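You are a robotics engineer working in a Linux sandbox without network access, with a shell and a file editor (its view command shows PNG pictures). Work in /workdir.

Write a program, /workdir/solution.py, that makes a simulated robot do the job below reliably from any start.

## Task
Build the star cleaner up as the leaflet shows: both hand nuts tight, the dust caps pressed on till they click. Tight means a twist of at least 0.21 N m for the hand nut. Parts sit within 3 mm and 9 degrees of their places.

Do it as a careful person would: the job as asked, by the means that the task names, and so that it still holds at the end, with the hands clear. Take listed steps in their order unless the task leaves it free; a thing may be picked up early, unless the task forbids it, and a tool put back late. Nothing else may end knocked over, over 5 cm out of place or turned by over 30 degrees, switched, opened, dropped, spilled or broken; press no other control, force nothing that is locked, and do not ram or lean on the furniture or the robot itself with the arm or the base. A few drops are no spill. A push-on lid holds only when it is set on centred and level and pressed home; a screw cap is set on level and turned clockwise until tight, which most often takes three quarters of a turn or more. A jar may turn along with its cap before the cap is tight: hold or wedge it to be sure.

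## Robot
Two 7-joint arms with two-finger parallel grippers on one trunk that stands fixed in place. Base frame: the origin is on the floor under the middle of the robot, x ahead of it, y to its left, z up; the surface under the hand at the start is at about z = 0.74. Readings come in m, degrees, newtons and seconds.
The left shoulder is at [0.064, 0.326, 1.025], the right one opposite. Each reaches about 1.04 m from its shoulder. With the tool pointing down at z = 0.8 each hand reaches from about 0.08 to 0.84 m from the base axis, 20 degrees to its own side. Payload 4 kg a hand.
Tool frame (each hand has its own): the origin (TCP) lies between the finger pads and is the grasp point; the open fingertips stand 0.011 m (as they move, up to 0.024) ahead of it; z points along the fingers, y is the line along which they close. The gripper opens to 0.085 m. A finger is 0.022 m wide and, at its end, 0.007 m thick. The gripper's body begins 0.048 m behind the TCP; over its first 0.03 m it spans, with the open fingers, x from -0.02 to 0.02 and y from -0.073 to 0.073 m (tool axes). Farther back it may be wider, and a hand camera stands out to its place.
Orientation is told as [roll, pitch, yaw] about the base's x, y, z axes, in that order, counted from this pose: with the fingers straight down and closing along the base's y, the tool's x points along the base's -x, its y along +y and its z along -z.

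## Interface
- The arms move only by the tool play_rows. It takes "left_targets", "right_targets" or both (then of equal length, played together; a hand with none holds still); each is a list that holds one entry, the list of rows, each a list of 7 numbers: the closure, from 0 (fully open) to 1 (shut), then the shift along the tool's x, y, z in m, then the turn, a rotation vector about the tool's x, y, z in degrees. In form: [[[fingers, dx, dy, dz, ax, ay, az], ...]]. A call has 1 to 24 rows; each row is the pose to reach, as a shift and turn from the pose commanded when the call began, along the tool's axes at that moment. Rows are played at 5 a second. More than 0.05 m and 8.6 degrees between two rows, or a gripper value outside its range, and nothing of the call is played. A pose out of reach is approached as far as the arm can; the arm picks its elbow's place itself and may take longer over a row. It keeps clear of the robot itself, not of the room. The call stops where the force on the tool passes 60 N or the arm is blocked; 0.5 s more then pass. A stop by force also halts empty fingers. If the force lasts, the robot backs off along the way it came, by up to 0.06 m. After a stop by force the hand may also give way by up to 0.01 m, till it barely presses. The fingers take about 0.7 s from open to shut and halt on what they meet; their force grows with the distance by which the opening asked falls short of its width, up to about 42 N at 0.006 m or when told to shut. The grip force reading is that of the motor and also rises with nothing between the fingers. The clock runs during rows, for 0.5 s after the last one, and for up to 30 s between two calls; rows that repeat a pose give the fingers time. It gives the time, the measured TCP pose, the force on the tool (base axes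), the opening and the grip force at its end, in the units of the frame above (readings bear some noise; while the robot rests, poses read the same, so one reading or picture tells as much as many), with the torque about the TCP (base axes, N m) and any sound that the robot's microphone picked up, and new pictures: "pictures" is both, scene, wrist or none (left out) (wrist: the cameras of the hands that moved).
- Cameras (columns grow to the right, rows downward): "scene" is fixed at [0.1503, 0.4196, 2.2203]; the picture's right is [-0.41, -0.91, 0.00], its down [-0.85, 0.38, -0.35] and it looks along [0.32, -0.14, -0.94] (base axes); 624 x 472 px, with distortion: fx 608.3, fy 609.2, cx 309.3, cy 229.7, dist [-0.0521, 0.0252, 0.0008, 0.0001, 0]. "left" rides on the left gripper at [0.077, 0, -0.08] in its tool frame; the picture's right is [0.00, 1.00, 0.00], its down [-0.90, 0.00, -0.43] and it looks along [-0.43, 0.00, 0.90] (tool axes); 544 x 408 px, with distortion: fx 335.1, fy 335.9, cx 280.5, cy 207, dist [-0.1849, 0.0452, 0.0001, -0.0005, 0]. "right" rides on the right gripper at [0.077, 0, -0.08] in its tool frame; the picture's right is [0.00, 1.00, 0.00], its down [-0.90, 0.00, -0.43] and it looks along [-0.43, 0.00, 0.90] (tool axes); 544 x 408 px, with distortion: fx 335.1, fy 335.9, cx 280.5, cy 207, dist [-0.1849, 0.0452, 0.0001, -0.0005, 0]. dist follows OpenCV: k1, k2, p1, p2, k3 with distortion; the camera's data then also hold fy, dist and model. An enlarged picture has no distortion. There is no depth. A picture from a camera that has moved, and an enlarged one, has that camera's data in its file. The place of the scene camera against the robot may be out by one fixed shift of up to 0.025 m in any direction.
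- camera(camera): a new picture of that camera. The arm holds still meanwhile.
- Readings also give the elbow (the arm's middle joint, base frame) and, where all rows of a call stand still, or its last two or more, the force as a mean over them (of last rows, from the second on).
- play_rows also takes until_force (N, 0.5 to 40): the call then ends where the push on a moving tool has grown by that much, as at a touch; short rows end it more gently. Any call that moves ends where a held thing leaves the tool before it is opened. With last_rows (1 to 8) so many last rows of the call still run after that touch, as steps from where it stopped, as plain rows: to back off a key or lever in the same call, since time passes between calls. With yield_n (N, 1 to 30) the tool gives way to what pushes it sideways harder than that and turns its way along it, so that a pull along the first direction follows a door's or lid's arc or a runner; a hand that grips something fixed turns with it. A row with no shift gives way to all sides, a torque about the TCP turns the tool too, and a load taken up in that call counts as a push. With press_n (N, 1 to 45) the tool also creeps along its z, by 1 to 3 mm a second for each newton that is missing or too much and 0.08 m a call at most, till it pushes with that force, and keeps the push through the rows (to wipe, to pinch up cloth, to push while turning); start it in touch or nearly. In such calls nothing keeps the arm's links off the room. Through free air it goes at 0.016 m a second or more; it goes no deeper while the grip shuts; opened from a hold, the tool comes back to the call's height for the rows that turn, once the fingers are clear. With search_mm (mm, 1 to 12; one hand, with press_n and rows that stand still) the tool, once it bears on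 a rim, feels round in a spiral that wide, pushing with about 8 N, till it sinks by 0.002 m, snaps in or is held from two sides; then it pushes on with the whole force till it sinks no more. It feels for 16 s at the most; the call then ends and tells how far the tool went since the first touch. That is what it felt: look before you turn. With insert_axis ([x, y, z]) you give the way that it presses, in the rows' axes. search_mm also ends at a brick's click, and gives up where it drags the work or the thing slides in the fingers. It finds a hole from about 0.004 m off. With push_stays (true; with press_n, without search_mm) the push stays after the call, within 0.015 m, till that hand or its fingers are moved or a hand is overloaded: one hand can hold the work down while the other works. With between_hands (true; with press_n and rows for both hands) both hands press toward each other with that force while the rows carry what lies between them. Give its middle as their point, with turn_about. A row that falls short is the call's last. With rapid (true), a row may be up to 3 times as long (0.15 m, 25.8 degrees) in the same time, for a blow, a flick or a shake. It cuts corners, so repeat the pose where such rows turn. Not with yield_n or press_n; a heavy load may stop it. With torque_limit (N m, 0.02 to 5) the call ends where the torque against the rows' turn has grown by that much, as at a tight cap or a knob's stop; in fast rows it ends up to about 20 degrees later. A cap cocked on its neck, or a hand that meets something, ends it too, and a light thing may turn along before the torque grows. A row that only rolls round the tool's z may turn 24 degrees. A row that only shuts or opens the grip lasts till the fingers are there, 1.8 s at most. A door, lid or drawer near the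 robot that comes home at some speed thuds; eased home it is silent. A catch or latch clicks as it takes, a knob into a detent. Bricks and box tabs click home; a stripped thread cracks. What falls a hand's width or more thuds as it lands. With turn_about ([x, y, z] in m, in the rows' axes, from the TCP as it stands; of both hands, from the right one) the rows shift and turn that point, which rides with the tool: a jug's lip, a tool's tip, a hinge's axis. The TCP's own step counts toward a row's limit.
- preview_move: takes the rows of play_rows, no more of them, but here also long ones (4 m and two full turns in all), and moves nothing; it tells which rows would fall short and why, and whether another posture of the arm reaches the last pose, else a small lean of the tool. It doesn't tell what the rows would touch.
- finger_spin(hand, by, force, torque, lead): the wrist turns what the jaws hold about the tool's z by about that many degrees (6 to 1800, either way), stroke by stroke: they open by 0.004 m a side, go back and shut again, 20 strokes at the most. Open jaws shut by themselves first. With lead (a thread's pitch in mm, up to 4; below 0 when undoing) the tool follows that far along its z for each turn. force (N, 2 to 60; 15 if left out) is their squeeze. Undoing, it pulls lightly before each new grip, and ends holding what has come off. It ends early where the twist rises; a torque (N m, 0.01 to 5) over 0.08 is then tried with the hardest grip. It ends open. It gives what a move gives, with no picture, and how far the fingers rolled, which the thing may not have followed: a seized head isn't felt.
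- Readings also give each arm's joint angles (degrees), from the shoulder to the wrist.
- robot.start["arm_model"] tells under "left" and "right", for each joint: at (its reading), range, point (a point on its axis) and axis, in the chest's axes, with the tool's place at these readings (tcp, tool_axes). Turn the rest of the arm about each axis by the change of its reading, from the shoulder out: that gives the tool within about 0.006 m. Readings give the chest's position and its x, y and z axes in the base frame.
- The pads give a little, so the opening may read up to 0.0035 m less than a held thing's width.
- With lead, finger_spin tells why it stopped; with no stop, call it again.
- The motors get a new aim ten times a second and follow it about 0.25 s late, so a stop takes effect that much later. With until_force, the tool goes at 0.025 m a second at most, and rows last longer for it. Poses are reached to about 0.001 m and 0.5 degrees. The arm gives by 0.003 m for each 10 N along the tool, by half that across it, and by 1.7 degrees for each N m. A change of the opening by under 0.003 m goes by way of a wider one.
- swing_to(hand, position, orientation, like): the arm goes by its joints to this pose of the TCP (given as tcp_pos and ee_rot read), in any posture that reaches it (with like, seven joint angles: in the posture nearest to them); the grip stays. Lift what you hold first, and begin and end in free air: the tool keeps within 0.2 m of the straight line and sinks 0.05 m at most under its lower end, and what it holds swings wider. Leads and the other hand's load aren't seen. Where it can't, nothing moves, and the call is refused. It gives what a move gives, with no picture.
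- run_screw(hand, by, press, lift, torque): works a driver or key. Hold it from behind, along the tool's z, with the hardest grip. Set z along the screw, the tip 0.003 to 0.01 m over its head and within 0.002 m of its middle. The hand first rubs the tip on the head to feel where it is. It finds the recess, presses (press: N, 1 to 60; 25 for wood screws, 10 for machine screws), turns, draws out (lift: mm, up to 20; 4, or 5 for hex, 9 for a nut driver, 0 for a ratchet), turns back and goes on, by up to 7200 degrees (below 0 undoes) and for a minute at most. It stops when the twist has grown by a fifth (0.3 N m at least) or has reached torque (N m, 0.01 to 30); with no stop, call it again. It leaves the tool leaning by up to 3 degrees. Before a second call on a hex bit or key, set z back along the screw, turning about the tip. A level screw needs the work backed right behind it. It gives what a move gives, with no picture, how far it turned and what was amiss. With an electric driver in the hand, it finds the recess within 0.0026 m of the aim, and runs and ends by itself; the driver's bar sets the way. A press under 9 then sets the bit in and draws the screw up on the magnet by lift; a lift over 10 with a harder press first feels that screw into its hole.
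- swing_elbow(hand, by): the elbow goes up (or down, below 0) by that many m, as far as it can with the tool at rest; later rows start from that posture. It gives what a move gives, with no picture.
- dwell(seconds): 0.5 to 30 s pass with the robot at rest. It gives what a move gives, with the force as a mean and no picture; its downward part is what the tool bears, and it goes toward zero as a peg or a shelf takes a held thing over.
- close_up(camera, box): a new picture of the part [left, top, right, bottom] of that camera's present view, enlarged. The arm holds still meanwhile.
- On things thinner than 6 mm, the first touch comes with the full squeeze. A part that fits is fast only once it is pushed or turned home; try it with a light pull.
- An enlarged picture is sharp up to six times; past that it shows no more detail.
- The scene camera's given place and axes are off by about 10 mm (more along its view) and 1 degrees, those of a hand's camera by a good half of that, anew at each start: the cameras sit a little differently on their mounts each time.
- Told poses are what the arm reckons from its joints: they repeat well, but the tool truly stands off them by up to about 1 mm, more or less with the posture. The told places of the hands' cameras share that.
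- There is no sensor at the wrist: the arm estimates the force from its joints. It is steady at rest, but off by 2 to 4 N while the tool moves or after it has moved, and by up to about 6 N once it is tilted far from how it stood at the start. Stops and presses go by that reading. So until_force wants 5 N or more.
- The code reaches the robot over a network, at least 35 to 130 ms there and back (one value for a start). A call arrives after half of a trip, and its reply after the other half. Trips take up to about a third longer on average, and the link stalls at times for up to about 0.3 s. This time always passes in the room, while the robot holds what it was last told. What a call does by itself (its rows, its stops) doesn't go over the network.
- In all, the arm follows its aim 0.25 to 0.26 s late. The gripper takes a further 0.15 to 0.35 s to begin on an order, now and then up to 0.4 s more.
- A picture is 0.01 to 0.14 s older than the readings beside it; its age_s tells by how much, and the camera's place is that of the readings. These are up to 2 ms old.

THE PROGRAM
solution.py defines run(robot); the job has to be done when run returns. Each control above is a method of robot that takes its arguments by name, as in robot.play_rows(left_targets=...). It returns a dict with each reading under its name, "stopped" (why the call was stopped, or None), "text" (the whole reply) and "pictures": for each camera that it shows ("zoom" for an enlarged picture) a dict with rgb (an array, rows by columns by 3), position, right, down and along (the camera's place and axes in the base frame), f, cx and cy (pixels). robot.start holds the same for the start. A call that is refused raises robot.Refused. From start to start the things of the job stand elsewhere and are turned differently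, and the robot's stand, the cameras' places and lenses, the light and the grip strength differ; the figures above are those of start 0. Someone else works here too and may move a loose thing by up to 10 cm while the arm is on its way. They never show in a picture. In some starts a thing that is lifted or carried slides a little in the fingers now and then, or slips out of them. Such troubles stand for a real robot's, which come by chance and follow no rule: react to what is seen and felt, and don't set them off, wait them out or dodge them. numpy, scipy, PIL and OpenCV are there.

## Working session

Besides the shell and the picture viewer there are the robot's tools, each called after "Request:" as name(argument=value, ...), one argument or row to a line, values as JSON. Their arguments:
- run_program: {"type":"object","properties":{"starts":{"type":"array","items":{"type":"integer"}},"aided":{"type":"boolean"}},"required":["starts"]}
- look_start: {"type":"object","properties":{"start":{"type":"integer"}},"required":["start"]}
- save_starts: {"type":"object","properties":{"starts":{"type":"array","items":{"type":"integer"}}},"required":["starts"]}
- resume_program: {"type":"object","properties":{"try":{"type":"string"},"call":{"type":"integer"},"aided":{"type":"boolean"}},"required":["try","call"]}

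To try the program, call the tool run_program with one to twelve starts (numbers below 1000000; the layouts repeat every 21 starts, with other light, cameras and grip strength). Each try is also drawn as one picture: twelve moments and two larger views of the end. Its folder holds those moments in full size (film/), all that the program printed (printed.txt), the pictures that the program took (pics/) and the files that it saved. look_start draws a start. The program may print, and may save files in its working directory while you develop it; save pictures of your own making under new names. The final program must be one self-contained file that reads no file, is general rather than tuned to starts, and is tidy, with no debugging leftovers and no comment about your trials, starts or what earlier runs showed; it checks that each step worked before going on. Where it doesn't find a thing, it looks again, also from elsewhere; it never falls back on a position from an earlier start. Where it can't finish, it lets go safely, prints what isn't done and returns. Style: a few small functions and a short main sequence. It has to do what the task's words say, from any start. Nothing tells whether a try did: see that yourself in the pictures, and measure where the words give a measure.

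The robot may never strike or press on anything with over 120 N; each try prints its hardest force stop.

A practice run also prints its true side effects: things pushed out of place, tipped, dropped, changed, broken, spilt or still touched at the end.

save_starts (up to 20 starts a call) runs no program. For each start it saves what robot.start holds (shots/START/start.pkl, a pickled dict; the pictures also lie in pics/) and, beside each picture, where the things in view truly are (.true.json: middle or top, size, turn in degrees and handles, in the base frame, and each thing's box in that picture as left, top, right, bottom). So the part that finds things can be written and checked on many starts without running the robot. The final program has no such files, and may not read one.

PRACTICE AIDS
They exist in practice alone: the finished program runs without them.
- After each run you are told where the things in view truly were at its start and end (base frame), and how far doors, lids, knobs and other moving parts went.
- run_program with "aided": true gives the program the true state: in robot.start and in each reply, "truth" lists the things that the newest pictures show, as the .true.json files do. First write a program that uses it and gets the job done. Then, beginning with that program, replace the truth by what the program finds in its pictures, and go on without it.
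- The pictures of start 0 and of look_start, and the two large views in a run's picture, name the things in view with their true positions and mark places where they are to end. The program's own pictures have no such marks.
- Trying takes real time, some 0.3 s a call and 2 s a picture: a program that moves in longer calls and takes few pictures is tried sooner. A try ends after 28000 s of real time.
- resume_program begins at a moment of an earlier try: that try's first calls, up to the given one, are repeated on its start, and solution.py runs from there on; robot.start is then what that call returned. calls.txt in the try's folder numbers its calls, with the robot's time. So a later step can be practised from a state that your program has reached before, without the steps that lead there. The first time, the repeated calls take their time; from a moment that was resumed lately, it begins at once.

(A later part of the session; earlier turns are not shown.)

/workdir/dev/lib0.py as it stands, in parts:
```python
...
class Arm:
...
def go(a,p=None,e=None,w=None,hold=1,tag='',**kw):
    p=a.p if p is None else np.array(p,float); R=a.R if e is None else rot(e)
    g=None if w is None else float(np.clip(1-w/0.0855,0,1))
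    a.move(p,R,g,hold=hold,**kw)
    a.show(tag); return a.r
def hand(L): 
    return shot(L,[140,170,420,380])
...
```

```bash
cd /workdir; cat dev/kin.py; cat dev/last.sh; cat dev/mont.py; cat dev/summ.py; cat solution.py; ls shots/0 shots/0/pics
```

```text
import numpy as np, pickle
from scipy.spatial.transform import Rotation as Rot
R0=np.diag([-1.,1.,-1.])
def rot(rpy): return Rot.from_euler('xyz',rpy,degrees=True).as_matrix()@R0
class Kin:
    def __init__(s,start,name):
        m=start['arm_model'][name]
        s.at=np.array(m['at']); s.rng=np.array(m['range']); s.pt=np.array(m['point'])+start['chest position']
        s.ax=np.array(m['axis']); s.ax/=np.linalg.norm(s.ax,axis=1)[:,None]
        s.tcp=np.array(m['tcp'])+start['chest position']; s.R=np.array(m['tool_axes']).T
    def fk(s,q):
        R=np.eye(3); t=np.zeros(3); P=[];A=[]
        for i in range(7):
            P.append(R@s.pt[i]+t); A.append(R@s.ax[i])
            Ri=Rot.from_rotvec(s.ax[i]*np.radians(q[i]-s.at[i])).as_matrix()
            t=t+R@(s.pt[i]-Ri@s.pt[i]); R=R@Ri
        return R@s.tcp+t,R@s.R,np.array(P),np.array(A)
if __name__=='__main__':
    np.set_printoptions(precision=4,suppress=True)
    for n in ('left','right'):
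        for s in (0,1,5):
            d=pickle.load(open(f'shots/{s}/start.pkl','rb'))
            k=Kin(d,n); p,R,P,A=k.fk(np.zeros(7)); print(n,s,p,R.ravel()); 
            if s==1: print(np.c_[P,A])
    import json, cv2
    for s in range(11):
        d=pickle.load(open(f'shots/{s}/start.pkl','rb'))
        c=d['pictures']['scene']; im=c['rgb']
        K=np.array([[c['f'],0,c['cx']],[0,c['fy'],c['cy']],[0,0,1]]); Rc=np.array([c['right'],c['down'],c['along']])
        xs,ys=np.meshgrid(np.arange(1.1,0.2,-0.002),np.arange(0.85,-0.7,-0.002),indexing='ij')
        P=np.stack([xs,ys,np.full_like(xs,0.76)],-1).reshape(-1,3)
        uv=cv2.projectPoints((P-c['position'])@Rc.T,np.zeros(3),np.zeros(3),K,np.array(c['dist'],float))[0].reshape(*xs.shape,2).astype('f4')
        o=cv2.remap(im,uv[...,0],uv[...,1],cv2.INTER_LINEAR)[...,::-1].copy()
        for x in (0.4,0.6,0.7,0.8): cv2.line(o,(0,int((1.1-x)/.002)),(2000,int((1.1-x)/.002)),(0,255,255),1)
        cv2.line(o,(425,0),(425,1000),(0,255,255),1)
        cv2.imwrite(f'dev/o{s}.png',o)
#!/bin/bash
# montage of the pictures of a run: last.sh run cols scale [from] [count]
cd /workdir; R=$(ls -d runs/$1*|tail -1); python3 dev/mont.py dev/m1.png $2 $3 $(ls $R/pics/*.png | grep -v /000_ | tail -n +${4:-1} | head -${5:-24})
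import sys, cv2, numpy as np
def mont(files, out, cols=3, scale=1.0, labels=True):
    ims=[cv2.imread(f) if isinstance(f,str) else f for f in files]
    ims=[cv2.resize(i,None,fx=scale,fy=scale,interpolation=cv2.INTER_AREA if scale<1 else cv2.INTER_CUBIC) for i in ims]
    h=max(i.shape[0] for i in ims); w=max(i.shape[1] for i in ims)
    rows=(len(ims)+cols-1)//cols
    M=np.zeros((rows*h,cols*w,3),np.uint8)
    for k,i in enumerate(ims):
        r,c=divmod(k,cols)
        M[r*h:r*h+i.shape[0],c*w:c*w+i.shape[1]]=i
        if labels and isinstance(files[k],str):
            cv2.putText(M,files[k][-34:],(c*w+3,r*h+12),0,0.4,(0,255,255),1)
    cv2.imwrite(out,M)
if __name__=='__main__':
    mont(sys.argv[4:],sys.argv[1],int(sys.argv[2]),float(sys.argv[3]))
import json,pickle,glob,numpy as np
for s in range(11):
    d=pickle.load(open(f'shots/{s}/start.pkl','rb'))
    T={}
    for c in ('scene','left','right'):
        for t in json.load(open(f'shots/{s}/pics/000_{c}.true.json'))['things']:
            T[(t['name'],tuple(t['centre']))]=t
    print('== start',s,'L',d['left_tcp_pos'],d['left_ee_rot'],'R',d['right_tcp_pos'],d['right_ee_rot'],'chest',d['chest position'])
    print('  LJ',d['left_joint angles'],'RJ',d['right_joint angles'])
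    for c in ('scene','left','right'):
        p=d['pictures'][c]; print('  ',c,p['rgb'].shape,{k:(np.round(v,3).tolist() if k!='model' else v) for k,v in p.items() if k in('position','f','cx','cy','dist','model')})
    names=sorted(set(k[0] for k in T))
    for n in names:
        print('   ',n,[ (*k[1][:2],) +((t['yaw'],) if n=='bridge bar' else ()) for k,t in T.items() if k[0]==n], set(tuple(t['size']) for k,t in T.items() if k[0]==n), set(t['foot_top_z'][0] for k,t in T.items() if k[0]==n))
import numpy as np, cv2, pickle, time
from scipy.spatial.transform import Rotation as Rot
R0=np.diag([-1.,1.,-1.])
def rot(rpy): return Rot.from_euler('xyz',rpy,degrees=True).as_matrix()@R0
def rpy(R): return Rot.from_matrix(R@R0).as_euler('xyz',degrees=True)
class Arm:
    def __init__(s,robot,name):
        s.robot=robot; s.name=name; s.r=robot.start; s.grip=0.
        s.sync()
    def sync(s):
        s.p=np.array(s.r[s.name+'_tcp_pos']); s.R=rot(s.r[s.name+'_ee_rot'])
    def get(s,k): return s.r[s.name+'_'+k]
    def rows(s,p,R,grip,step=0.04,ang=8.,hold=0):
        d=s.R.T@(np.array(p)-s.p); w=Rot.from_matrix(s.R.T@R).as_rotvec(degrees=True)
        n=max(1,int(np.ceil(max(np.linalg.norm(d)/step,np.linalg.norm(w)/ang))))
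        return [[grip,*(d*k/n),*(w*k/n)] for k in list(range(1,n+1))+[n]*hold]
    def move(s,p=None,R=None,grip=None,step=0.04,ang=8.,hold=0,**kw):
        p=s.p if p is None else np.array(p,float); R=s.R if R is None else R
        if grip is not None: s.grip=grip
        while True:
            rows=s.rows(p,R,s.grip,step,ang,hold)
            part=[[float(v) for v in r] for r in rows[:24]]
            s.r=s.robot.play_rows(**{s.name+'_targets':[part]},**kw)
            s.p=s.p+s.R@np.array(part[-1][1:4]); s.R=s.R@Rot.from_rotvec(part[-1][4:],degrees=True).as_matrix()
            if s.r['stopped']:
                s.sync(); s.n=1; return s.r
            if not kw:
                s.n=min(getattr(s,'n',1)+1,4); s.p=s.p+(np.array(s.get('tcp_pos'))-s.p)/s.n
                s.R=Rot.from_rotvec(Rot.from_matrix(rot(s.get('ee_rot'))@s.R.T).as_rotvec()/s.n).as_matrix()@s.R
            elif 'press_n' in kw or 'yield_n' in kw: s.sync(); s.n=1
            if len(rows)<=24: return s.r
    def show(s,tag=''):
        t=[l for l in s.r['text'].split('\n') if not l.startswith(('left_','right_','chest')) and 'joints allow' not in l]
        print(tag,'cmd',np.round(s.p,4),'is',s.get('tcp_pos'),s.get('ee_rot'),'F',s.get('contact_force'),'T',s.get('torque'),'open',s.get('opening'),s.get('grasp_force'),'J',s.get('joint angles'),t,s.r['stopped'])
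def swing(a,p,e):
    sh=np.array([0.06,0.33 if a.name=='left' else -0.33]); az=np.degrees(np.arctan2(p[1]-sh[1],p[0]-sh[0]))
    j7=(180+az-e[2]+180)%360-180
    like=[-az,30,0,70,0,80,j7] if a.name=='left' else [az,30,0,70,0,80,-j7]
    try:
        a.r=a.robot.swing_to(hand=a.name,position=[float(v) for v in p],orientation=[float(v) for v in e],like=[float(v) for v in like])
    except a.robot.Refused as ex:
        print('refused',p,e,ex); return False
    a.sync(); a.show('swing'); return True
SHOTS=[]
def shot(a,box=None,cam=None):
    cam=cam or a.name
    r=a.robot.camera(camera=cam) if box is None else a.robot.close_up(camera=cam,box=[float(b) for b in box])
    p=dict(list(r['pictures'].values())[0]); p['tcp']=a.get('tcp_pos'); p['rot']=a.get('ee_rot'); p['cam']=cam; p['truth']=r.get('truth')
    SHOTS.append(p); pickle.dump(SHOTS,open('shots.pkl','wb')); return p
def proj(c,P):
    K=np.array([[c['f'],0,c['cx']],[0,c.get('fy',c['f']),c['cy']],[0,0,1]]); Rc=np.array([c['right'],c['down'],c['along']])
    return cv2.projectPoints((np.array(P,float).reshape(-1,3)-c['position'])@Rc.T,np.zeros(3),np.zeros(3),K,np.array(c.get('dist',[0]*5),float))[0].reshape(-1,2)
def zoom(a,c,P,w=91):
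    u,v=proj(c,P)[0]; h=w*.75
    u=np.clip(u,w/2,544-w/2); v=np.clip(v,h/2,408-h/2)
    return shot(a,[u-w/2,v-h/2,u+w/2,v+h/2])
def go(a,p=None,e=None,w=None,hold=1,tag='',**kw):
    p=a.p if p is None else np.array(p,float); R=a.R if e is None else rot(e)
    g=None if w is None else float(np.clip(1-w/0.0855,0,1))
    a.move(p,R,g,hold=hold,**kw)
    a.show(tag); return a.r
def hand(L): 
    return shot(L,[140,170,420,380])
def truth(a,name):
    return [t for t in a.robot.camera(camera='scene')['truth'] if t['name']==name]
def run(robot):
    L=Arm(robot,'left'); Rr=Arm(robot,'right'); Rr.grip=1
    def turn(d):
        Rr.r=robot.play_rows(right_targets=[[[1,0,0,0,0,0,d]]*2])
        T=[robot.dwell(seconds=0.5)['right_torque'][2] for k in range(3)]
        tr=[t for t in robot.camera(camera='right')['truth'] if t['name']=='hand nut' and t['centre'][2]>0.8]
        print(d,Rr.get('ee_rot'),Rr.get('torque')[2],T,Rr.get('opening'),tr[0]['yaw'] if tr else None,[l for l in Rr.r['text'].split('\n') if not l.startswith(('left','right','chest','t:'))])
    for d in [0]+[5]*12: turn(d)
    Rr.sync(); go(Rr,w=0.05,hold=3); go(Rr,Rr.p+[0,0,0.04])
    go(Rr,[0.676,-0.192,0.93],[0,0,180],w=0.04); go(Rr,[0.676,-0.192,0.83]); c=shot(Rr); zoom(Rr,c,[0.676,-0.192,0.75],100)
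    go(Rr,[0.676,-0.192,0.769]); go(Rr,w=0,hold=3,tag='grip'); hand(Rr)
    go(Rr,[0.676,-0.192,0.93]); go(Rr,[0.676,-0.07,0.93]); go(Rr,[0.6745,0.0467,0.925],[0,8,90]); hand(Rr)
    go(Rr,[0.6745,0.0467,0.925],[0,3,90]); hand(Rr)
    for f in (6,10,15,20):
        go(Rr,[0.6745,0.0467,0.902],until_force=f,tag='press %d'%f); print([t for t in robot.camera(camera='right')['truth'] if t['name']=='dust cap'])
    hand(Rr)
    go(Rr,w=0.04,hold=3); go(Rr,[0.6745,0.02,0.93],[0,8,90]); hand(Rr)
shots/0:
pics
start.pkl

shots/0/pics:
000_left.json
000_left.png
000_left.true.json
000_right.json
000_right.png
000_right.true.json
000_scene.json
000_scene.png
000_scene.true.json
```

```bash
cd /workdir; cut -c1-420 runs/012_start0/printed.txt; tail -30 runs/012_start0/calls.txt; python3 dev/summ.py | cut -c1-260
```

```text
0 [-0.1, -0.1, 92.0] 0.42 [0.28, 0.06, 0.22] 0.0297 -64.0 []
5 [-0.1, -0.2, 87.5] 0.55 [0.36, 0.26, 0.17] 0.0297 -68.0 []
5 [-0.1, -0.2, 82.8] 0.69 [0.55, 0.48, 0.68] 0.0299 -71.0 []
5 [0.0, -0.1, 77.4] 0.74 [0.28, 0.14, 0.23] 0.0304 -72.0 []
5 [0.0, -0.2, 72.2] 0.58 [0.17, 0.03, 0.11] 0.0313 -72.0 []
5 [0.0, 0.3, 67.0] 0.44 [0.04, 0.01, -0.04] 0.0315 -72.0 []
5 [-0.1, -0.2, 61.9] 0.36 [0.26, 0.17, 0.19] 0.0315 -72.0 []
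5 [0.0, -0.2, 56.7] 0.31 [0.11, -0.15, -0.27] 0.0313 -72.0 []
5 [0.0, -0.3, 51.4] 0.24 [-0.02, -0.17, -0.32] 0.0308 -72.0 []
5 [0.0, 0.2, 46.2] -0.03 [0.16, -0.18, -0.38] 0.0304 -72.0 []
5 [0.1, 0.1, 41.9] 0.38 [0.22, 0.13, 0.12] 0.0292 -72.0 []
5 [0.0, 0.1, 37.9] 0.93 [0.54, 0.43, 0.44] 0.0297 -73.0 []
5 [0.1, 0.1, 32.8] 0.9 [0.68, 0.42, 0.43] 0.0299 -75.0 []
 cmd [ 0.6744 -0.0199  0.9046] is [0.6744, -0.0199, 0.9046] [0.0, 0.1, 31.1] F [1.9, -0.8, -2.5] T [0.02, 0.34, 0.09] open 0.0499 0.0 J [31.2, 62.9, 21.3, 28.3, -18.9, 90.5, -170.3] ['t: 373.6'] None
 cmd [ 0.6743 -0.02    0.9449] is [0.674, -0.0203, 0.9454] [0.0, 0.0, 31.0] F [0.2, 0.4, -1.0] T [-0.15, -0.02, -0.03] open 0.0499 0.1 J [29.9, 63.4, 21.2, 19.4, -19.1, 98.4, -171.8] ['t: 374.7'] None
 cmd [ 0.6756 -0.1919  0.93  ] is [0.6744, -0.1917, 0.9301] [0.2, -0.1, 179.7] F [1.1, 0.7, -1.7] T [-0.06, 0.19, -0.06] open 0.04 0.1 J [11.2, 49.9, -3.8, 50.6, 3.1, 79.7, -14.5] ['t: 379.2'] None
 cmd [ 0.6758 -0.192   0.8301] is [0.6752, -0.1922, 0.8303] [0.0, 0.1, 179.6] F [0.5, -1.0, -1.1] T [0.13, 0.08, 0.05] open 0.04 0.0 J [11.0, 54.7, -3.5, 59.5, 3.2, 65.7, -14.8] ['t: 380.6'] None
 cmd [ 0.676  -0.192   0.7689] is [0.6758, -0.192, 0.7686] [0.0, 0.1, 179.6] F [1.0, -0.3, -1.2] T [0.0, 0.21, 0.0] open 0.04 0.0 J [11.1, 59.3, -3.2, 61.9, 3.3, 58.8, -14.9] ['t: 381.8'] None
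grip cmd [ 0.6759 -0.192   0.769 ] is [0.6758, -0.192, 0.7694] [0.0, 0.2, 179.6] F [1.1, -0.4, -0.5] T [0.02, 0.08, -0.1] open 0.0216 42.3 J [11.1, 59.2, -3.2, 61.9, 3.3, 58.8, -14.9] ['t: 383.8'] None
 cmd [ 0.676 -0.192  0.93 ] is [0.676, -0.1921, 0.93] [0.0, 0.1, 179.6] F [0.3, -1.8, -1.4] T [0.18, -0.04, 0.03] open 0.0216 41.7 J [11.3, 50.0, -3.3, 50.5, 2.6, 79.5, -14.3] ['t: 385.6'] None
 cmd [ 0.6759 -0.0699  0.9299] is [0.6756, -0.0696, 0.9297] [0.0, 0.1, 179.6] F [1.3, -1.1, -0.3] T [0.05, 0.29, -0.05] open 0.0216 42.1 J [22.1, 57.3, -2.5, 35.2, 2.1, 87.4, -24.0] ['t: 387.1'] None
 cmd [0.6743 0.0362 0.9252] is [0.6738, 0.0046, 0.926] [1.3, 5.2, 122.3] F [0.0, -0.8, -0.2] T [-0.02, 0.06, 0.01] open 0.0216 41.8 J [31.0, 72.3, 9.5, 2.4, -3.9, 106.4, -86.8] ['t: 389.6', 'right hand out of reach, approached as far as the arm can: row 8 (row 8: joint 4 at its end (1 is at the shoulder); short by 0.004 m and 2.0 degrees)'] None
 cmd [0.6731 0.0383 0.9253] is [0.6688, 0.013, 0.9262] [0.9, 1.1, 114.3] F [1.3, -0.6, -0.3] T [-0.07, 0.05, -0.02] open 0.0216 42.0 J [29.9, 71.9, 8.7, 3.0, -7.6, 106.1, -94.9] ['t: 391.1'] None
press 6 cmd [0.6745 0.0467 0.902 ] is [0.6683, 0.0225, 0.9072] [0.5, 1.1, 114.3] F [1.8, -1.8, 2.9] T [0.12, 0.02, 0.05] open 0.0216 41.7 J [31.1, 70.2, 8.3, 10.6, -6.9, 99.9, -95.1] ['t: 392.9'] None
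[{'name': 'dust cap', 'centre': [0.668, 0.021, 0.887], 'size': [0.022, 0.022, 0.018], 'yaw': -169.0, 'tilt': 1, 'foot_top_z': [0.878, 0.896]}]
press 10 cmd [0.6745 0.0467 0.902 ] is [0.6682, 0.0226, 0.9072] [0.5, 1.1, 114.3] F [1.6, -2.1, 4.5] T [0.12, 0.07, 0.0] open 0.0216 41.7 J [31.1, 70.2, 8.3, 10.6, -6.9, 99.9, -95.1] ['t: 393.9'] None
[{'name': 'dust cap', 'centre': [0.668, 0.021, 0.887], 'size': [0.022, 0.022, 0.018], 'yaw': -169.0, 'tilt': 1, 'foot_top_z': [0.878, 0.896]}]
press 15 cmd [0.6745 0.0467 0.902 ] is [0.6681, 0.0226, 0.9072] [0.5, 1.1, 114.3] F [1.8, -1.9, 4.3] T [0.12, 0.09, -0.01] open 0.0216 41.4 J [31.1, 70.2, 8.3, 10.6, -6.9, 99.9, -95.1] ['t: 394.9'] None
[{'name': 'dust cap', 'centre': [0.668, 0.021, 0.887], 'size': [0.022, 0.022, 0.018], 'yaw': -169.0, 'tilt': 1, 'foot_top_z': [0.878, 0.896]}]
press 20 cmd [0.6745 0.0467 0.902 ] is [0.6681, 0.0227, 0.9072] [0.5, 1.1, 114.3] F [1.5, -1.8, 4.7] T [0.07, 0.09, 0.02] open 0.0216 41.6 J [31.1, 70.2, 8.3, 10.6, -6.9, 100.0, -95.1] ['t: 395.9'] None
[{'name': 'dust cap', 'centre': [0.668, 0.021, 0.887], 'size': [0.022, 0.022, 0.018], 'yaw': -169.0, 'tilt': 1, 'foot_top_z': [0.878, 0.896]}]
 cmd [0.6728 0.0408 0.9033] is [0.6679, 0.0229, 0.9072] [0.6, 1.1, 114.4] F [1.1, -0.9, -0.7] T [0.08, 0.14, 0.1] open 0.0396 0.0 J [31.2, 70.1, 8.3, 10.8, -6.9, 99.8, -95.1] ['t: 398.1'] None
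 cmd [0.6734 0.018  0.9267] is [0.6702, 0.0119, 0.9167] [0.7, 3.9, 108.9] F [-0.3, -1.6, -1.9] T [0.26, 0.01, -0.01] open 0.0396 0.1 J [31.0, 73.0, 12.2, 2.2, -8.1, 106.2, -100.6] ['t: 399.4', 'right hand out of reach, approached as far as the arm can: row 2 (row 2: joint 4 at its end (1 is at the shoulder); short by 0.017 m and 6.0 degrees)'] None
173 370.7 s dwell
174 371.8 s dwell
175 371.8 s camera
176 373.6 s play_rows
177 374.7 s play_rows
178 379.2 s play_rows
179 380.6 s play_rows
180 380.6 s camera
181 380.7 s close_up
182 381.8 s play_rows
183 383.8 s play_rows
184 383.8 s close_up
185 385.6 s play_rows
186 387.1 s play_rows
187 389.6 s play_rows
188 389.6 s close_up
189 391.1 s play_rows
190 391.1 s close_up
191 392.9 s play_rows
192 392.9 s camera
193 393.9 s play_rows
194 393.9 s camera
195 394.9 s play_rows
196 394.9 s camera
197 395.9 s play_rows
198 395.9 s camera
199 395.9 s close_up
200 398.1 s play_rows
201 399.4 s play_rows
202 399.4 s close_up
== start 0 L [0.4621, 0.2873, 1.0983] [0.0, -0.1, 0.1] R [0.4492, -0.1005, 1.0577] [0.0, 0.0, -0.1] chest [0.0001, -0.0, 1.025]
  LJ [133.0, -37.1, 85.5, 84.3, 37.4, 97.2, 136.8] RJ [15.6, 21.3, -22.0, 79.6, 7.9, 80.6, 142.4]
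   scene (472, 624, 3) {'position': [0.15, 0.42, 2.22], 'f': 608.3, 'cx': 309.3, 'cy': 229.7, 'dist': [-0.052, 0.025, 0.001, 0.0, 0.0], 'model': 'radial'}
   left (408, 544, 3) {'position': [0.385, 0.287, 1.178], 'f': 335.1, 'cx': 280.5, 'cy': 207.0, 'dist': [-0.185, 0.045, 0.0, -0.0, 0.0], 'model': 'radial'}
   right (408, 544, 3) {'position': [0.371, -0.101, 1.138], 'f': 335.1, 'cx': 280.5, 'cy': 207.0, 'dist': [-0.185, 0.045, 0.0, -0.0, 0.0], 'model': 'radial'}
    blue star wheel [(0.704, -0.299), (0.741, -0.084), (0.57, -0.341)] {(0.092, 0.082, 0.014)} {0.74}
    bridge bar [(0.797, 0.485, -89.0)] {(0.232, 0.032, 0.012)} {0.74}
    dust cap [(0.676, -0.192)] {(0.022, 0.022, 0.018)} {0.74}
    hand nut [(0.748, 0.024), (0.593, -0.216)] {(0.032, 0.032, 0.019)} {0.74}
    orange star wheel [(0.463, 0.073), (0.628, 0.305), (0.566, 0.496)] {(0.092, 0.082, 0.014)} {0.74}
    spacer ring [(0.635, -0.112), (0.496, 0.249), (0.412, 0.192), (0.575, 0.024), (0.738, -0.189), (0.527, -0.031)] {(0.03, 0.03, 0.014)} {0.74}
== start 1 L [0.4121, 0.2029, 1.148] [0.3, -0.1, -0.2] R [0.4242, -0.1775, 1.0704] [0.1, -0.1, 0.0] chest [0.0001, 0.0001, 1.0247]
  LJ [-13.2, 11.8, -42.4, 77.7, 8.2, 93.5, 152.0] RJ [-15.8, 18.3, -52.4, 87.6, 14.5, 81.2, 142.6]
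   scene (472, 624, 3) {'position': [0.376, -0.279, 1.848], 'f': 447.9, 'cx': 309.3, 'cy': 229.7, 'dist': [-0.052, 0.025, 0.001, 0.0, 0.0], 'model': 'radial'}
   left (408, 544, 3) {'position': [0.335, 0.203, 1.228], 'f': 335.1, 'cx': 280.5, 'cy': 207.0, 'dist': [-0.185, 0.045, 0.0, -0.0, 0.0], 'model': 'radial'}
   right (408, 544, 3) {'position': [0.346, -0.177, 1.15], 'f': 335.1, 'cx': 280.5, 'cy': 207.0, 'dist': [-0.185, 0.045, 0.0, -0.0, 0.0], 'model': 'radial'}
    blue star wheel [(0.421, -0.107), (0.571, -0.226), (0.7, -0.307)] {(0.092, 0.082, 0.014)} {0.74}
    bridge bar [(0.882, 0.324, 109.0)] {(0.232, 0.032, 0.012)} {0.74}
    dust cap [(0.792, -0.346)] {(0.022, 0.022, 0.018)} {0.74}
    hand nut [(0.768, -0.168), (0.519, -0.367)] {(0.032, 0.032, 0.019)} {0.74}
    orange star wheel [(0.442, 0.197), (0.608, 0.192), (0.636, 0.327)] {(0.092, 0.082, 0.014)} {0.74}
    spacer ring [(0.553, 0.089), (0.787, -0.047), (0.518, -0.075), (0.573, 0.028), (0.409, 0.04), (0.453, -0.274)] {(0.03, 0.03, 0.014)} {0.74}
== start 2 L [0.4224, 0.1802, 1.0798] [0.0, 0.0, 0.0] R [0.4098, -0.2086, 1.0866] [0.0, 0.0, 0.1] chest [-0.0001, 0.0002, 1.0248]
  LJ [-3.9, 14.0, -33.9, 86.8, 7.8, 81.7, 149.6] RJ [-21.7, 13.4, -51.3, 89.0, 10.5, 82.6, 149.9]
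   scene (472, 624, 3) {'position': [0.333, -0.215, 1.924], 'f': 486.5, 'cx': 309.3, 'cy': 229.7, 'dist': [-0.052, 0.025, 0.001, 0.0, 0.0], 'model': 'radial'}
   left (408, 544, 3) {'position': [0.345, 0.18, 1.16], 'f': 335.1, 'cx': 280.5, 'cy': 207.0, 'dist': [-0.185, 0.045, 0.0, -0.0, 0.0], 'model': 'radial'}
   right (408, 544, 3) {'position': [0.333, -0.208, 1.166], 'f': 335.1, 'cx': 280.5, 'cy': 207.0, 'dist': [-0.185, 0.045, 0.0, -0.0, 0.0], 'model': 'radial'}
    blue star wheel [(0.509, -0.286), (0.634, -0.22), (0.65, -0.499)] {(0.092, 0.082, 0.014)} {0.74}
    bridge bar [(0.789, 0.374, -114.0)] {(0.232, 0.032, 0.012)} {0.74}
    dust cap [(0.776, -0.504)] {(0.022, 0.022, 0.018)} {0.74}
    hand nut [(0.863, -0.325), (0.628, -0.311)] {(0.032, 0.032, 0.019)} {0.74}
    orange star wheel [(0.538, 0.097), (0.384, 0.079), (0.549, 0.264)] {(0.092, 0.082, 0.014)} {0.74}
    spacer ring [(0.536, -0.014), (0.413, -0.011), (0.368, 0.217), (0.408, -0.115), (0.728, -0.214), (0.782, 0.023)] {(0.03, 0.03, 0.014)} {0.74}
== start 3 L [0.4368, 0.1429, 1.0712] [0.0, 0.0, 0.0] R [0.4664, -0.2792, 1.0467] [0.0, 0.0, 0.0] chest [0.0002, 0.0001, 1.025]
  LJ [1.4, 18.6, -35.0, 83.0, 10.6, 81.7, 143.5] RJ [-39.4, 32.3, -76.4, 88.1, 31.5, 84.4, 141.9]
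   scene (472, 624, 3) {'position': [0.349, -0.028, 1.888], 'f': 543.5, 'cx': 309.3, 'cy': 229.7, 'dist': [-0.052, 0.025, 0.001, 0.0, 0.0], 'model': 'radial'}
   left (408, 544, 3) {'position': [0.36, 0.143, 1.151], 'f': 335.1, 'cx': 280.5, 'cy': 207.0, 'dist': [-0.185, 0.045, 0.0, -0.0, 0.0], 'model': 'radial'}
   right (408, 544, 3) {'position': [0.39, -0.28, 1.127], 'f': 335.1, 'cx': 280.5, 'cy': 207.0, 'dist': [-0.185, 0.045, 0.0, -0.0, 0.0], 'model': 'radial'}
    blue star wheel [(0.581, -0.419), (0.333, -0.269), (0.718, -0.352)] {(0.092, 0.082, 0.014)} {0.74}
    bridge bar [(0.792, 0.253, -50.0)] {(0.232, 0.032, 0.012)} {0.74}
    dust cap [(0.687, -0.482)] {(0.022, 0.022, 0.018)} {0.74}
    hand nut [(0.592, -0.064), (0.794, -0.492)] {(0.032, 0.032, 0.019)} {0.74}
    orange star wheel [(0.49, 0.161), (0.451, 0.005), (0.605, 0.328)] {(0.092, 0.082, 0.014)} {0.74}
    spacer ring [(0.567, -0.18), (0.706, 0.104), (0.773, -0.08), (0.397, -0.146), (0.549, -0.12), (0.538, 0.052)] {(0.03, 0.03, 0.014)} {0.74}
== start 4 L [0.4118, 0.2039, 1.1128] [0.0, -0.1, 0.0] R [0.3708, -0.0596, 1.1318] [0.0, 0.0, 0.2] chest [0.0, 0.0001, 1.0248]
  LJ [-27.5, 16.8, -63.6, 83.9, 15.1, 88.4, 144.5] RJ [39.4, 13.5, -2.0, 75.2, 0.5, 91.3, 138.9]
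   scene (472, 624, 3) {'position': [0.15, -0.556, 1.549], 'f': 565.2, 'cx': 309.3, 'cy': 229.7, 'dist': [-0.052, 0.025, 0.001, 0.0, 0.0], 'model': 'radial'}
   left (408, 544, 3) {'position': [0.335, 0.204, 1.193], 'f': 335.1, 'cx': 280.5, 'cy': 207.0, 'dist': [-0.185, 0.045, 0.0, -0.0, 0.0], 'model': 'radial'}
   right (408, 544, 3) {'position': [0.293, -0.06, 1.212], 'f': 335.1, 'cx': 280.5, 'cy': 207.0, 'dist': [-0.185, 0.045, 0.0, -0.0, 0.0], 'model': 'radial'}
    blue star wheel [(0.448, -0.116), (0.602, -0.155), (0.597, -0.285)] {(0.092, 0.082, 0.014)} {0.74}
    bridge bar [(0.717, 0.404, -114.0)] {(0.232, 0.032, 0.012)} {0.74}
    dust cap [(0.853, -0.205)] {(0.022, 0.022, 0.018)} {0.74}
    hand nut [(0.494, -0.239), (0.857, -0.305)] {(0.032, 0.032, 0.019)} {0.74}
    orange star wheel [(0.506, 0.405), (0.897, 0.374), (0.484, 0.195)] {(0.092, 0.082, 0.014)} {0.74}
    spacer ring [(0.517, 0.096), (0.587, 0.207), (0.614, 0.277), (0.722, 0.254), (0.415, 0.039), (0.546, -0.039)] {(0.03, 0.03, 0.014)} {0.74}
== start 5 L [0.4011, 0.5142, 1.1539] [0.0, 0.0, 0.0] R [0.3764, -0.005, 1.0257] [0.0, 0.0, 0.0] chest [-0.0001, -0.0, 1.0248]
  LJ [-1.5, 10.7, 34.8, 76.3, -6.2, 94.8, -144.6] RJ [44.6, 20.9, -1.4, 84.3, 0.5, 74.7, 133.9]
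   scene (472, 624, 3) {'position': [0.319, 0.305, 1.898], 'f': 591.6, 'cx': 309.3, 'cy': 229.7, 'dist': [-0.052, 0.025, 0.001, 0.0, 0.0], 'model': 'radial'}
   left (408, 544, 3) {'position': [0.324, 0.514, 1.234], 'f': 335.1, 'cx': 280.5, 'cy': 207.0, 'dist': [-0.185, 0.045, 0.0, -0.0, 0.0], 'model': 'radial'}
   right (408, 544, 3) {'position': [0.299, -0.004, 1.106], 'f': 335.1, 'cx': 280.5, 'cy': 207.0, 'dist': [-0.185, 0.045, 0.0, -0.0, 0.0], 'model': 'radial'}
    blue star wheel [(0.41, 0.048), (0.544, 0.138), (0.637, -0.187)] {(0.092, 0.082, 0.014)} {0.74}
    bridge bar [(0.788, 0.627, -3.0)] {(0.232, 0.032, 0.012)} {0.74}
    dust cap [(0.761, -0.116)] {(0.022, 0.022, 0.018)} {0.74}
    hand nut [(0.687, 0.008), (0.76, 0.147)] {(0.032, 0.032, 0.019)} {0.74}
    orange star wheel [(0.511, 0.49), (0.68, 0.462), (0.58, 0.699)] {(0.092, 0.082, 0.014)} {0.74}
    spacer ring [(0.505, 0.252), (0.438, 0.377), (0.597, -0.066), (0.564, 0.251), (0.765, 0.309), (0.544, 0.405)] {(0.03, 0.03, 0.014)} {0.74}
== start 6 L [0.4397, 0.134, 1.0819] [0.0, 0.1, 0.1] R [0.4712, -0.2712, 1.0467] [0.0, 0.0, 0.0] chest [0.0, -0.0, 1.0247]
  LJ [2.5, 19.5, -35.8, 80.0, 11.3, 84.1, 142.1] RJ [-37.3, 32.6, -75.3, 87.1, 31.6, 84.5, 141.2]
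   scene (472, 624, 3) {'position': [0.203, -0.33, 2.151], 'f': 608.3, 'cx': 309.3, 'cy': 229.7, 'dist': [-0.052, 0.025, 0.001, 0.0, 0.0], 'model': 'radial'}
   left (408, 544, 3) {'position': [0.363, 0.134, 1.162], 'f': 335.1, 'cx': 280.5, 'cy': 207.0, 'dist': [-0.185, 0.045, 0.0, -0.0, 0.0], 'model': 'radial'}
   right (408, 544, 3) {'position': [0.393, -0.271, 1.127], 'f': 335.1, 'cx': 280.5, 'cy': 207.0, 'dist': [-0.185, 0.045, 0.0, -0.0, 0.0], 'model': 'radial'}
    blue star wheel [(0.541, -0.08), (0.648, -0.334), (0.328, -0.31)] {(0.092, 0.082, 0.014)} {0.74}
    bridge bar [(0.762, 0.137, 77.0)] {(0.232, 0.032, 0.012)} {0.74}
    dust cap [(0.66, -0.539)] {(0.022, 0.022, 0.018)} {0.74}
    hand nut [(0.629, -0.484), (0.742, -0.395)] {(0.032, 0.032, 0.019)} {0.74}
    orange star wheel [(0.506, 0.109), (0.641, 0.062), (0.58, 0.275)] {(0.092, 0.082, 0.014)} {0.74}
    spacer ring [(0.557, -0.262), (0.622, 0.175), (0.527, -0.183), (0.785, -0.262), (0.774, -0.105), (0.399, 0.029)] {(0.03, 0.03, 0.014)} {0.74}
== start 7 L [0.4491, 0.0989, 1.0798] [0.0, 0.0, 0.0] R [0.4101, -0.208, 1.0813] [0.0, 0.1, 0.2] chest [-0.0, -0.0002, 1.0248]
  LJ [14.8, 21.3, -24.0, 75.8, 8.5, 84.6, 141.8] RJ [-32.9, 21.2, -72.8, 89.5, 20.2, 84.4, 139.4]
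   scene (472, 624, 3) {'position': [0.035, 0.113, 2.198], 'f': 608.3, 'cx': 309.3, 'cy': 229.7, 'dist': [-0.052, 0.025, 0.001, 0.0, 0.0], 'model': 'radial'}
   left (408, 544, 3) {'position': [0.372, 0.099, 1.16], 'f': 335.1, 'cx': 280.5, 'cy': 207.0, 'dist': [-0.185, 0.045, 0.0, -0.0, 0.0], 'model': 'radial'}
   right (408, 544, 3) {'position': [0.334, -0.208, 1.161], 'f': 335.1, 'cx': 280.5, 'cy': 207.0, 'dist': [-0.185, 0.045, 0.0, -0.0, 0.0], 'model': 'radial'}
    blue star wheel [(0.355, -0.269), (0.611, -0.295), (0.524, -0.489)] {(0.092, 0.082, 0.014)} {0.74}
    bridge bar [(0.722, 0.305, 111.0)] {(0.232, 0.032, 0.012)} {0.74}
    dust cap [(0.78, -0.162)] {(0.022, 0.022, 0.018)} {0.74}
    hand nut [(0.719, -0.548), (0.747, -0.312)] {(0.032, 0.032, 0.019)} {0.74}
    orange star wheel [(0.517, 0.132), (0.662, 0.116), (0.532, 0.339)] {(0.092, 0.082, 0.014)} {0.74}
    spacer ring [(0.427, 0.034), (0.513, -0.101), (0.511, -0.042), (0.584, -0.117), (0.428, -0.025), (0.771, -0.02)] {(0.03, 0.03, 0.014)} {0.74}
== start 8 L [0.4934, 0.2277, 1.0556] [0.0, 0.0, 0.0] R [0.4141, -0.1994, 1.0814] [0.0, 0.0, 0.1] chest [-0.0001, -0.0001, 1.0247]
  LJ [-15.7, 24.7, -44.6, 80.6, 17.3, 81.6, 151.2] RJ [-29.8, 21.4, -70.6, 88.4, 20.2, 84.5, 138.6]
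   scene (472, 624, 3) {'position': [0.281, -0.05, 1.874], 'f': 483.3, 'cx': 309.3, 'cy': 229.7, 'dist': [-0.052, 0.025, 0.001, 0.0, 0.0], 'model': 'radial'}
   left (408, 544, 3) {'position': [0.416, 0.228, 1.136], 'f': 335.1, 'cx': 280.5, 'cy': 207.0, 'dist': [-0.185, 0.045, 0.0, -0.0, 0.0], 'model': 'radial'}
   right (408, 544, 3) {'position': [0.338, -0.2, 1.162], 'f': 335.1, 'cx': 280.5, 'cy': 207.0, 'dist': [-0.185, 0.045, 0.0, -0.0, 0.0], 'model': 'radial'}
    blue star wheel [(0.502, -0.392), (0.675, -0.261), (0.645, -0.41)] {(0.092, 0.082, 0.014)} {0.74}
    bridge bar [(0.767, 0.298, -89.0)] {(0.232, 0.032, 0.012)} {0.74}
    dust cap [(0.774, -0.243)] {(0.022, 0.022, 0.018)} {0.74}
    hand nut [(0.56, 0.005), (0.913, -0.315)] {(0.032, 0.032, 0.019)} {0.74}
    orange star wheel [(0.491, 0.17), (0.638, 0.282), (0.516, 0.332)] {(0.092, 0.082, 0.014)} {0.74}
    spacer ring [(0.387, -0.182), (0.381, -0.097), (0.512, -0.089), (0.579, -0.201), (0.454, -0.045), (0.585, 0.106)] {(0.03, 0.03, 0.014)} {0.74}
== start 9 L [0.4491, 0.0989, 1.1171] [0.0, 0.0, 0.1] R [0.3875, -0.2473, 1.1429] [0.1, -0.1, 0.0] chest [0.0002, -0.0001, 1.0246]
  LJ [16.5, 20.8, -22.2, 69.4, 7.7, 91.2, 142.8] RJ [-48.2, 25.2, -95.0, 84.0, 25.4, 97.5, 136.2]
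   scene (472, 624, 3) {'position': [0.158, -0.82, 2.011], 'f': 563.9, 'cx': 309.3, 'cy': 229.7, 'dist': [-0.052, 0.025, 0.001, 0.0, 0.0], 'model': 'radial'}
   left (408, 544, 3) {'position': [0.372, 0.098, 1.197], 'f': 335.1, 'cx': 280.5, 'cy': 207.0, 'dist': [-0.185, 0.045, 0.0, -0.0, 0.0], 'model': 'radial'}
   right (408, 544, 3) {'position': [0.31, -0.248, 1.223], 'f': 335.1, 'cx': 280.5, 'cy': 207.0, 'dist': [-0.185, 0.045, 0.0, -0.0, 0.0], 'model': 'radial'}
    blue star wheel [(0.554, -0.186), (0.714, -0.267), (0.503, -0.507)] {(0.092, 0.082, 0.014)} {0.74}
    bridge bar [(0.9, 0.286, -104.0)] {(0.232, 0.032, 0.012)} {0.74}
    dust cap [(0.751, -0.124)] {(0.022, 0.022, 0.018)} {0.74}
    hand nut [(0.69, -0.377), (0.627, -0.458)] {(0.032, 0.032, 0.019)} {0.74}
    orange star wheel [(0.532, 0.169), (0.709, 0.123), (0.465, 0.288)] {(0.092, 0.082, 0.014)} {0.74}
    spacer ring [(0.772, 0.003), (0.557, 0.019), (0.559, -0.098), (0.342, 0.119), (0.429, -0.097), (0.49, -0.034)] {(0.03, 0.03, 0.014)} {0.74}
== start 10 L [0.4469, 0.1088, 1.0967] [0.0, 0.0, 0.0] R [0.419, -0.1887, 1.1266] [0.0, -0.1, 0.0] chest [-0.0001, -0.0, 1.0248]
  LJ [12.9, 20.2, -25.3, 74.4, 8.5, 87.2, 142.8] RJ [-16.3, 15.3, -50.8, 79.6, 11.9, 90.5, 146.6]
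   scene (472, 624, 3) {'position': [0.269, -0.045, 1.922], 'f': 541.2, 'cx': 309.3, 'cy': 229.7, 'dist': [-0.052, 0.025, 0.001, 0.0, 0.0], 'model': 'radial'}
   left (408, 544, 3) {'position': [0.37, 0.109, 1.177], 'f': 335.1, 'cx': 280.5, 'cy': 207.0, 'dist': [-0.185, 0.045, 0.0, -0.0, 0.0], 'model': 'radial'}
   right (408, 544, 3) {'position': [0.342, -0.19, 1.206], 'f': 335.1, 'cx': 280.5, 'cy': 207.0, 'dist': [-0.185, 0.045, 0.0, -0.0, 0.0], 'model': 'radial'}
    blue star wheel [(0.547, -0.33), (0.549, -0.196), (0.625, -0.526)] {(0.092, 0.082, 0.014)} {0.74}
    bridge bar [(0.812, 0.338, 72.0)] {(0.232, 0.032, 0.012)} {0.74}
    dust cap [(0.669, -0.245)] {(0.022, 0.022, 0.018)} {0.74}
    hand nut [(0.83, -0.281), (0.708, -0.347)] {(0.032, 0.032, 0.019)} {0.74}
    orange star wheel [(0.451, 0.007), (0.575, 0.142), (0.677, 0.26)] {(0.092, 0.082, 0.014)} {0.74}
    spacer ring [(0.567, 0.055), (0.422, -0.173), (0.536, -0.015), (0.544, -0.426), (0.572, -0.07), (0.459, -0.305)] {(0.03, 0.03, 0.014)} {0.74}
```

View /workdir/start0/pics/000_scene.png

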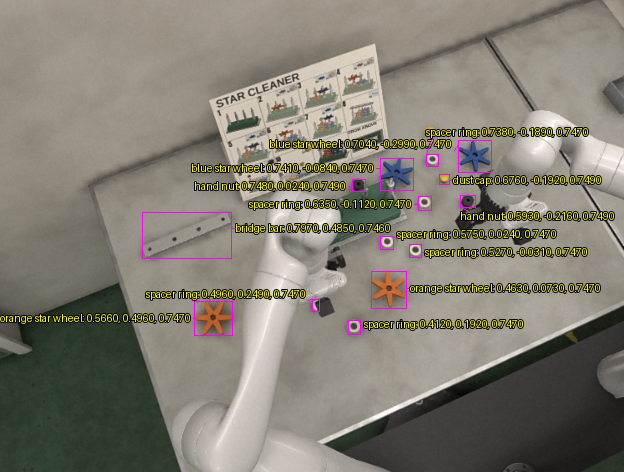

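```bash
cd /workdir; cp dev/lib0.py solution.py; cat >> solution.py <<'EOF'
def run(robot):
    L=Arm(robot,'left'); Rr=Arm(robot,'right'); Rr.grip=1
    def cap(): print([t for t in robot.camera(camera='right')['truth'] if t['name']=='dust cap'])
    go(Rr,w=0.04,hold=3); go(Rr,[0.676,-0.192,0.80]); go(Rr,[0.676,-0.192,0.80],[0,10,180]); go(Rr,[0.676,-0.192,0.769])
    go(Rr,w=0,hold=3,tag='grip'); hand(Rr)
    go(Rr,[0.676,-0.192,0.93]); go(Rr,[0.6745,0.0467,0.925],[0,10,210]); hand(Rr); cap()
    for f in (6,8,8,8,8,8):
        go(Rr,[0.6745,0.0467,0.895],until_force=f,tag='press %d'%f); print(Rr.r['text']); cap()
    hand(Rr)
    go(Rr,[0.6745,0.0467,0.925],until_force=8,tag='pull'); cap()
    go(Rr,w=0.04,hold=3); go(Rr,[0.6745,0.0467,0.94]); hand(Rr); cap()
EOF
```

```text
(no output)
```

Request:
resume_program(
  try="012_start0",
  call=183,
  aided=true,
)

```text
start 0: the program ran to its end; ended at 406 s after 29 calls; force stops 0; side effects: none; picture: runs/013_start0/film.png
truly, at the start (base frame, m): orange star wheel middle [0.463, 0.073, 0.747], turned 159.0 degrees; spacer ring middle [0.635, -0.112, 0.747], turned 141.0 degrees; blue star wheel middle [0.704, -0.299, 0.747], turned 157.0 degrees; spacer ring middle [0.496, 0.249, 0.747], turned 98.0 degrees; orange star wheel middle [0.628, 0.305, 0.747], turned 17.0 degrees; spacer ring middle [0.412, 0.192, 0.747], turned 22.0 degrees; blue star wheel middle [0.741, -0.084, 0.747], turned 23.0 degrees; spacer ring middle [0.575, 0.024, 0.747], turned -41.0 degrees; orange star wheel middle [0.566, 0.496, 0.747], turned 8.0 degrees; spacer ring middle [0.738, -0.189, 0.747], turned -17.0 degrees; blue star wheel middle [0.57, -0.341, 0.747], turned -158.0 degrees; spacer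 ring middle [0.527, -0.031, 0.747], turned 83.0 degrees; bridge bar middle [0.797, 0.485, 0.746], turned -89.0 degrees; hand nut middle [0.748, 0.024, 0.749], turned -96.0 degrees; dust cap middle [0.676, -0.192, 0.749], turned -104.0 degrees; hand nut middle [0.593, -0.216, 0.749], turned 67.0 degrees
truly, at the end (base frame, m): orange star wheel middle [0.463, 0.073, 0.747], turned 159.0 degrees; spacer ring middle [0.635, -0.112, 0.747], turned 141.0 degrees; blue star wheel middle [0.704, -0.299, 0.747], turned 157.0 degrees; spacer ring middle [0.496, 0.249, 0.747], turned 98.0 degrees; orange star wheel middle [0.628, 0.305, 0.747], turned 17.0 degrees; spacer ring middle [0.412, 0.192, 0.747], turned 22.0 degrees; blue star wheel middle [0.741, -0.084, 0.747], turned 23.0 degrees; spacer ring middle [0.575, 0.024, 0.747], turned -41.0 degrees; orange star wheel middle [0.566, 0.496, 0.747], turned 8.0 degrees; spacer ring middle [0.738, -0.189, 0.747], turned -17.0 degrees; blue star wheel middle [0.57, -0.341, 0.747], turned -158.0 degrees; spacer ring middle [0.527, -0.031, 0.747], turned 83.0 degrees; bridge bar middle [0.675, 0.081, 0.872], turned -90.0 degrees; hand nut middle [0.748, 0.024, 0.749], turned -96.0 degrees; dust cap middle [0.674, 0.047, 0.887], turned -74.0 degrees; hand nut middle [0.674, -0.02, 0.887], turned -75.0 degrees
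 was asked; the commanded pose now lies on the row's line, as far along as the tool got"] stopped in row 2 (right hand): the force on the tool changed by as much as was asked; the commanded pose now lies on the row's line, as far along as the tool got
t: 401.9
left_tcp_pos: [0.4497, 0.3999, 1.049]
left_ee_rot: [-0.2, 0.0, -179.9]
left_contact_force: [-0.5, 0.2, -1.8]
left_torque: [0.2, -0.21, 0.17]
left_opening: 0.0504
left_grasp_force: 0.1
left_joint angles: [-6.2, 12.4, 5.2, 91.9, -1.0, 75.8, 11.3]
left_elbow: [0.1501, 0.3449, 1.4361]
right_tcp_pos: [0.6737, 0.0468, 0.9062]
right_ee_rot: [0.1, 10.7, -149.8]
right_contact_force: [0.5, -1.3, -0.3]
right_torque: [0.21, 0.14, 0.02]
right_opening: 0.0216
right_grasp_force: 42.0
right_joint angles: [29.2, 57.1, -7.9, 41.2, 7.7, 71.3, -4.5]
right_elbow: [0.371, -0.163, 1.254]
right joints allow a turn about the tool's z of: [190.0, -190.0]
chest position: [0.0001, -0.0, 1.025]
chest axes: [[1.0, 0.0, 0.0], [0.0, 1.0, 0.0], [0.0, 0.0, 1.0]]
stopped in row 2 (right hand): the force on the tool changed by as much as was asked; the commanded pose now lies on the row's line, as far along as the tool got
[{'name': 'dust cap', 'centre': [0.674, 0.047, 0.887], 'size': [0.022, 0.022, 0.018], 'yaw': -74.0, 'tilt': 0, 'foot_top_z': [0.878, 0.896]}]
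pull cmd [0.6737 0.0468 0.9062] is [0.6737, 0.0468, 0.9062] [0.1, 10.6, -149.9] F [0.5, -1.5, -0.8] T [0.16, 0.07, 0.07] open 0.0216 41.6 J [29.2, 57.2, -7.9, 41.2, 7.6, 71.4, -4.5] ['t: 403.2', "stopped in row 1 (right hand): the force on the tool changed by as much as was asked; the commanded pose now lies on the row's line, as far along as the tool got"] stopped in row 1 (right hand): the force on the tool changed by as much as was asked; the commanded pose now lies on the row's line, as far along as the tool got
[{'name': 'dust cap', 'centre': [0.674, 0.047, 0.887], 'size': [0.022, 0.022, 0.018], 'yaw': -74.0, 'tilt': 0, 'foot_top_z': [0.878, 0.896]}]
 cmd [0.6737 0.0468 0.9062] is [0.6737, 0.0468, 0.9062] [0.1, 10.6, -149.9] F [0.6, -1.0, -0.3] T [0.08, 0.08, 0.06] open 0.0396 0.0 J [29.2, 57.2, -7.9, 41.2, 7.6, 71.4, -4.5] ['t: 405.2'] None
 cmd [0.6746 0.0469 0.9403] is [0.6747, 0.0472, 0.941] [0.1, 10.7, -149.9] F [1.9, -0.6, -0.7] T [-0.03, 0.34, 0.01] open 0.0396 0.1 J [29.5, 56.6, -7.8, 36.1, 7.4, 77.0, -4.1] ['t: 406.1'] None
[{'name': 'dust cap', 'centre': [0.674, 0.047, 0.887], 'size': [0.022, 0.022, 0.018], 'yaw': -74.0, 'tilt': 0, 'foot_top_z': [0.878, 0.896]}]
```

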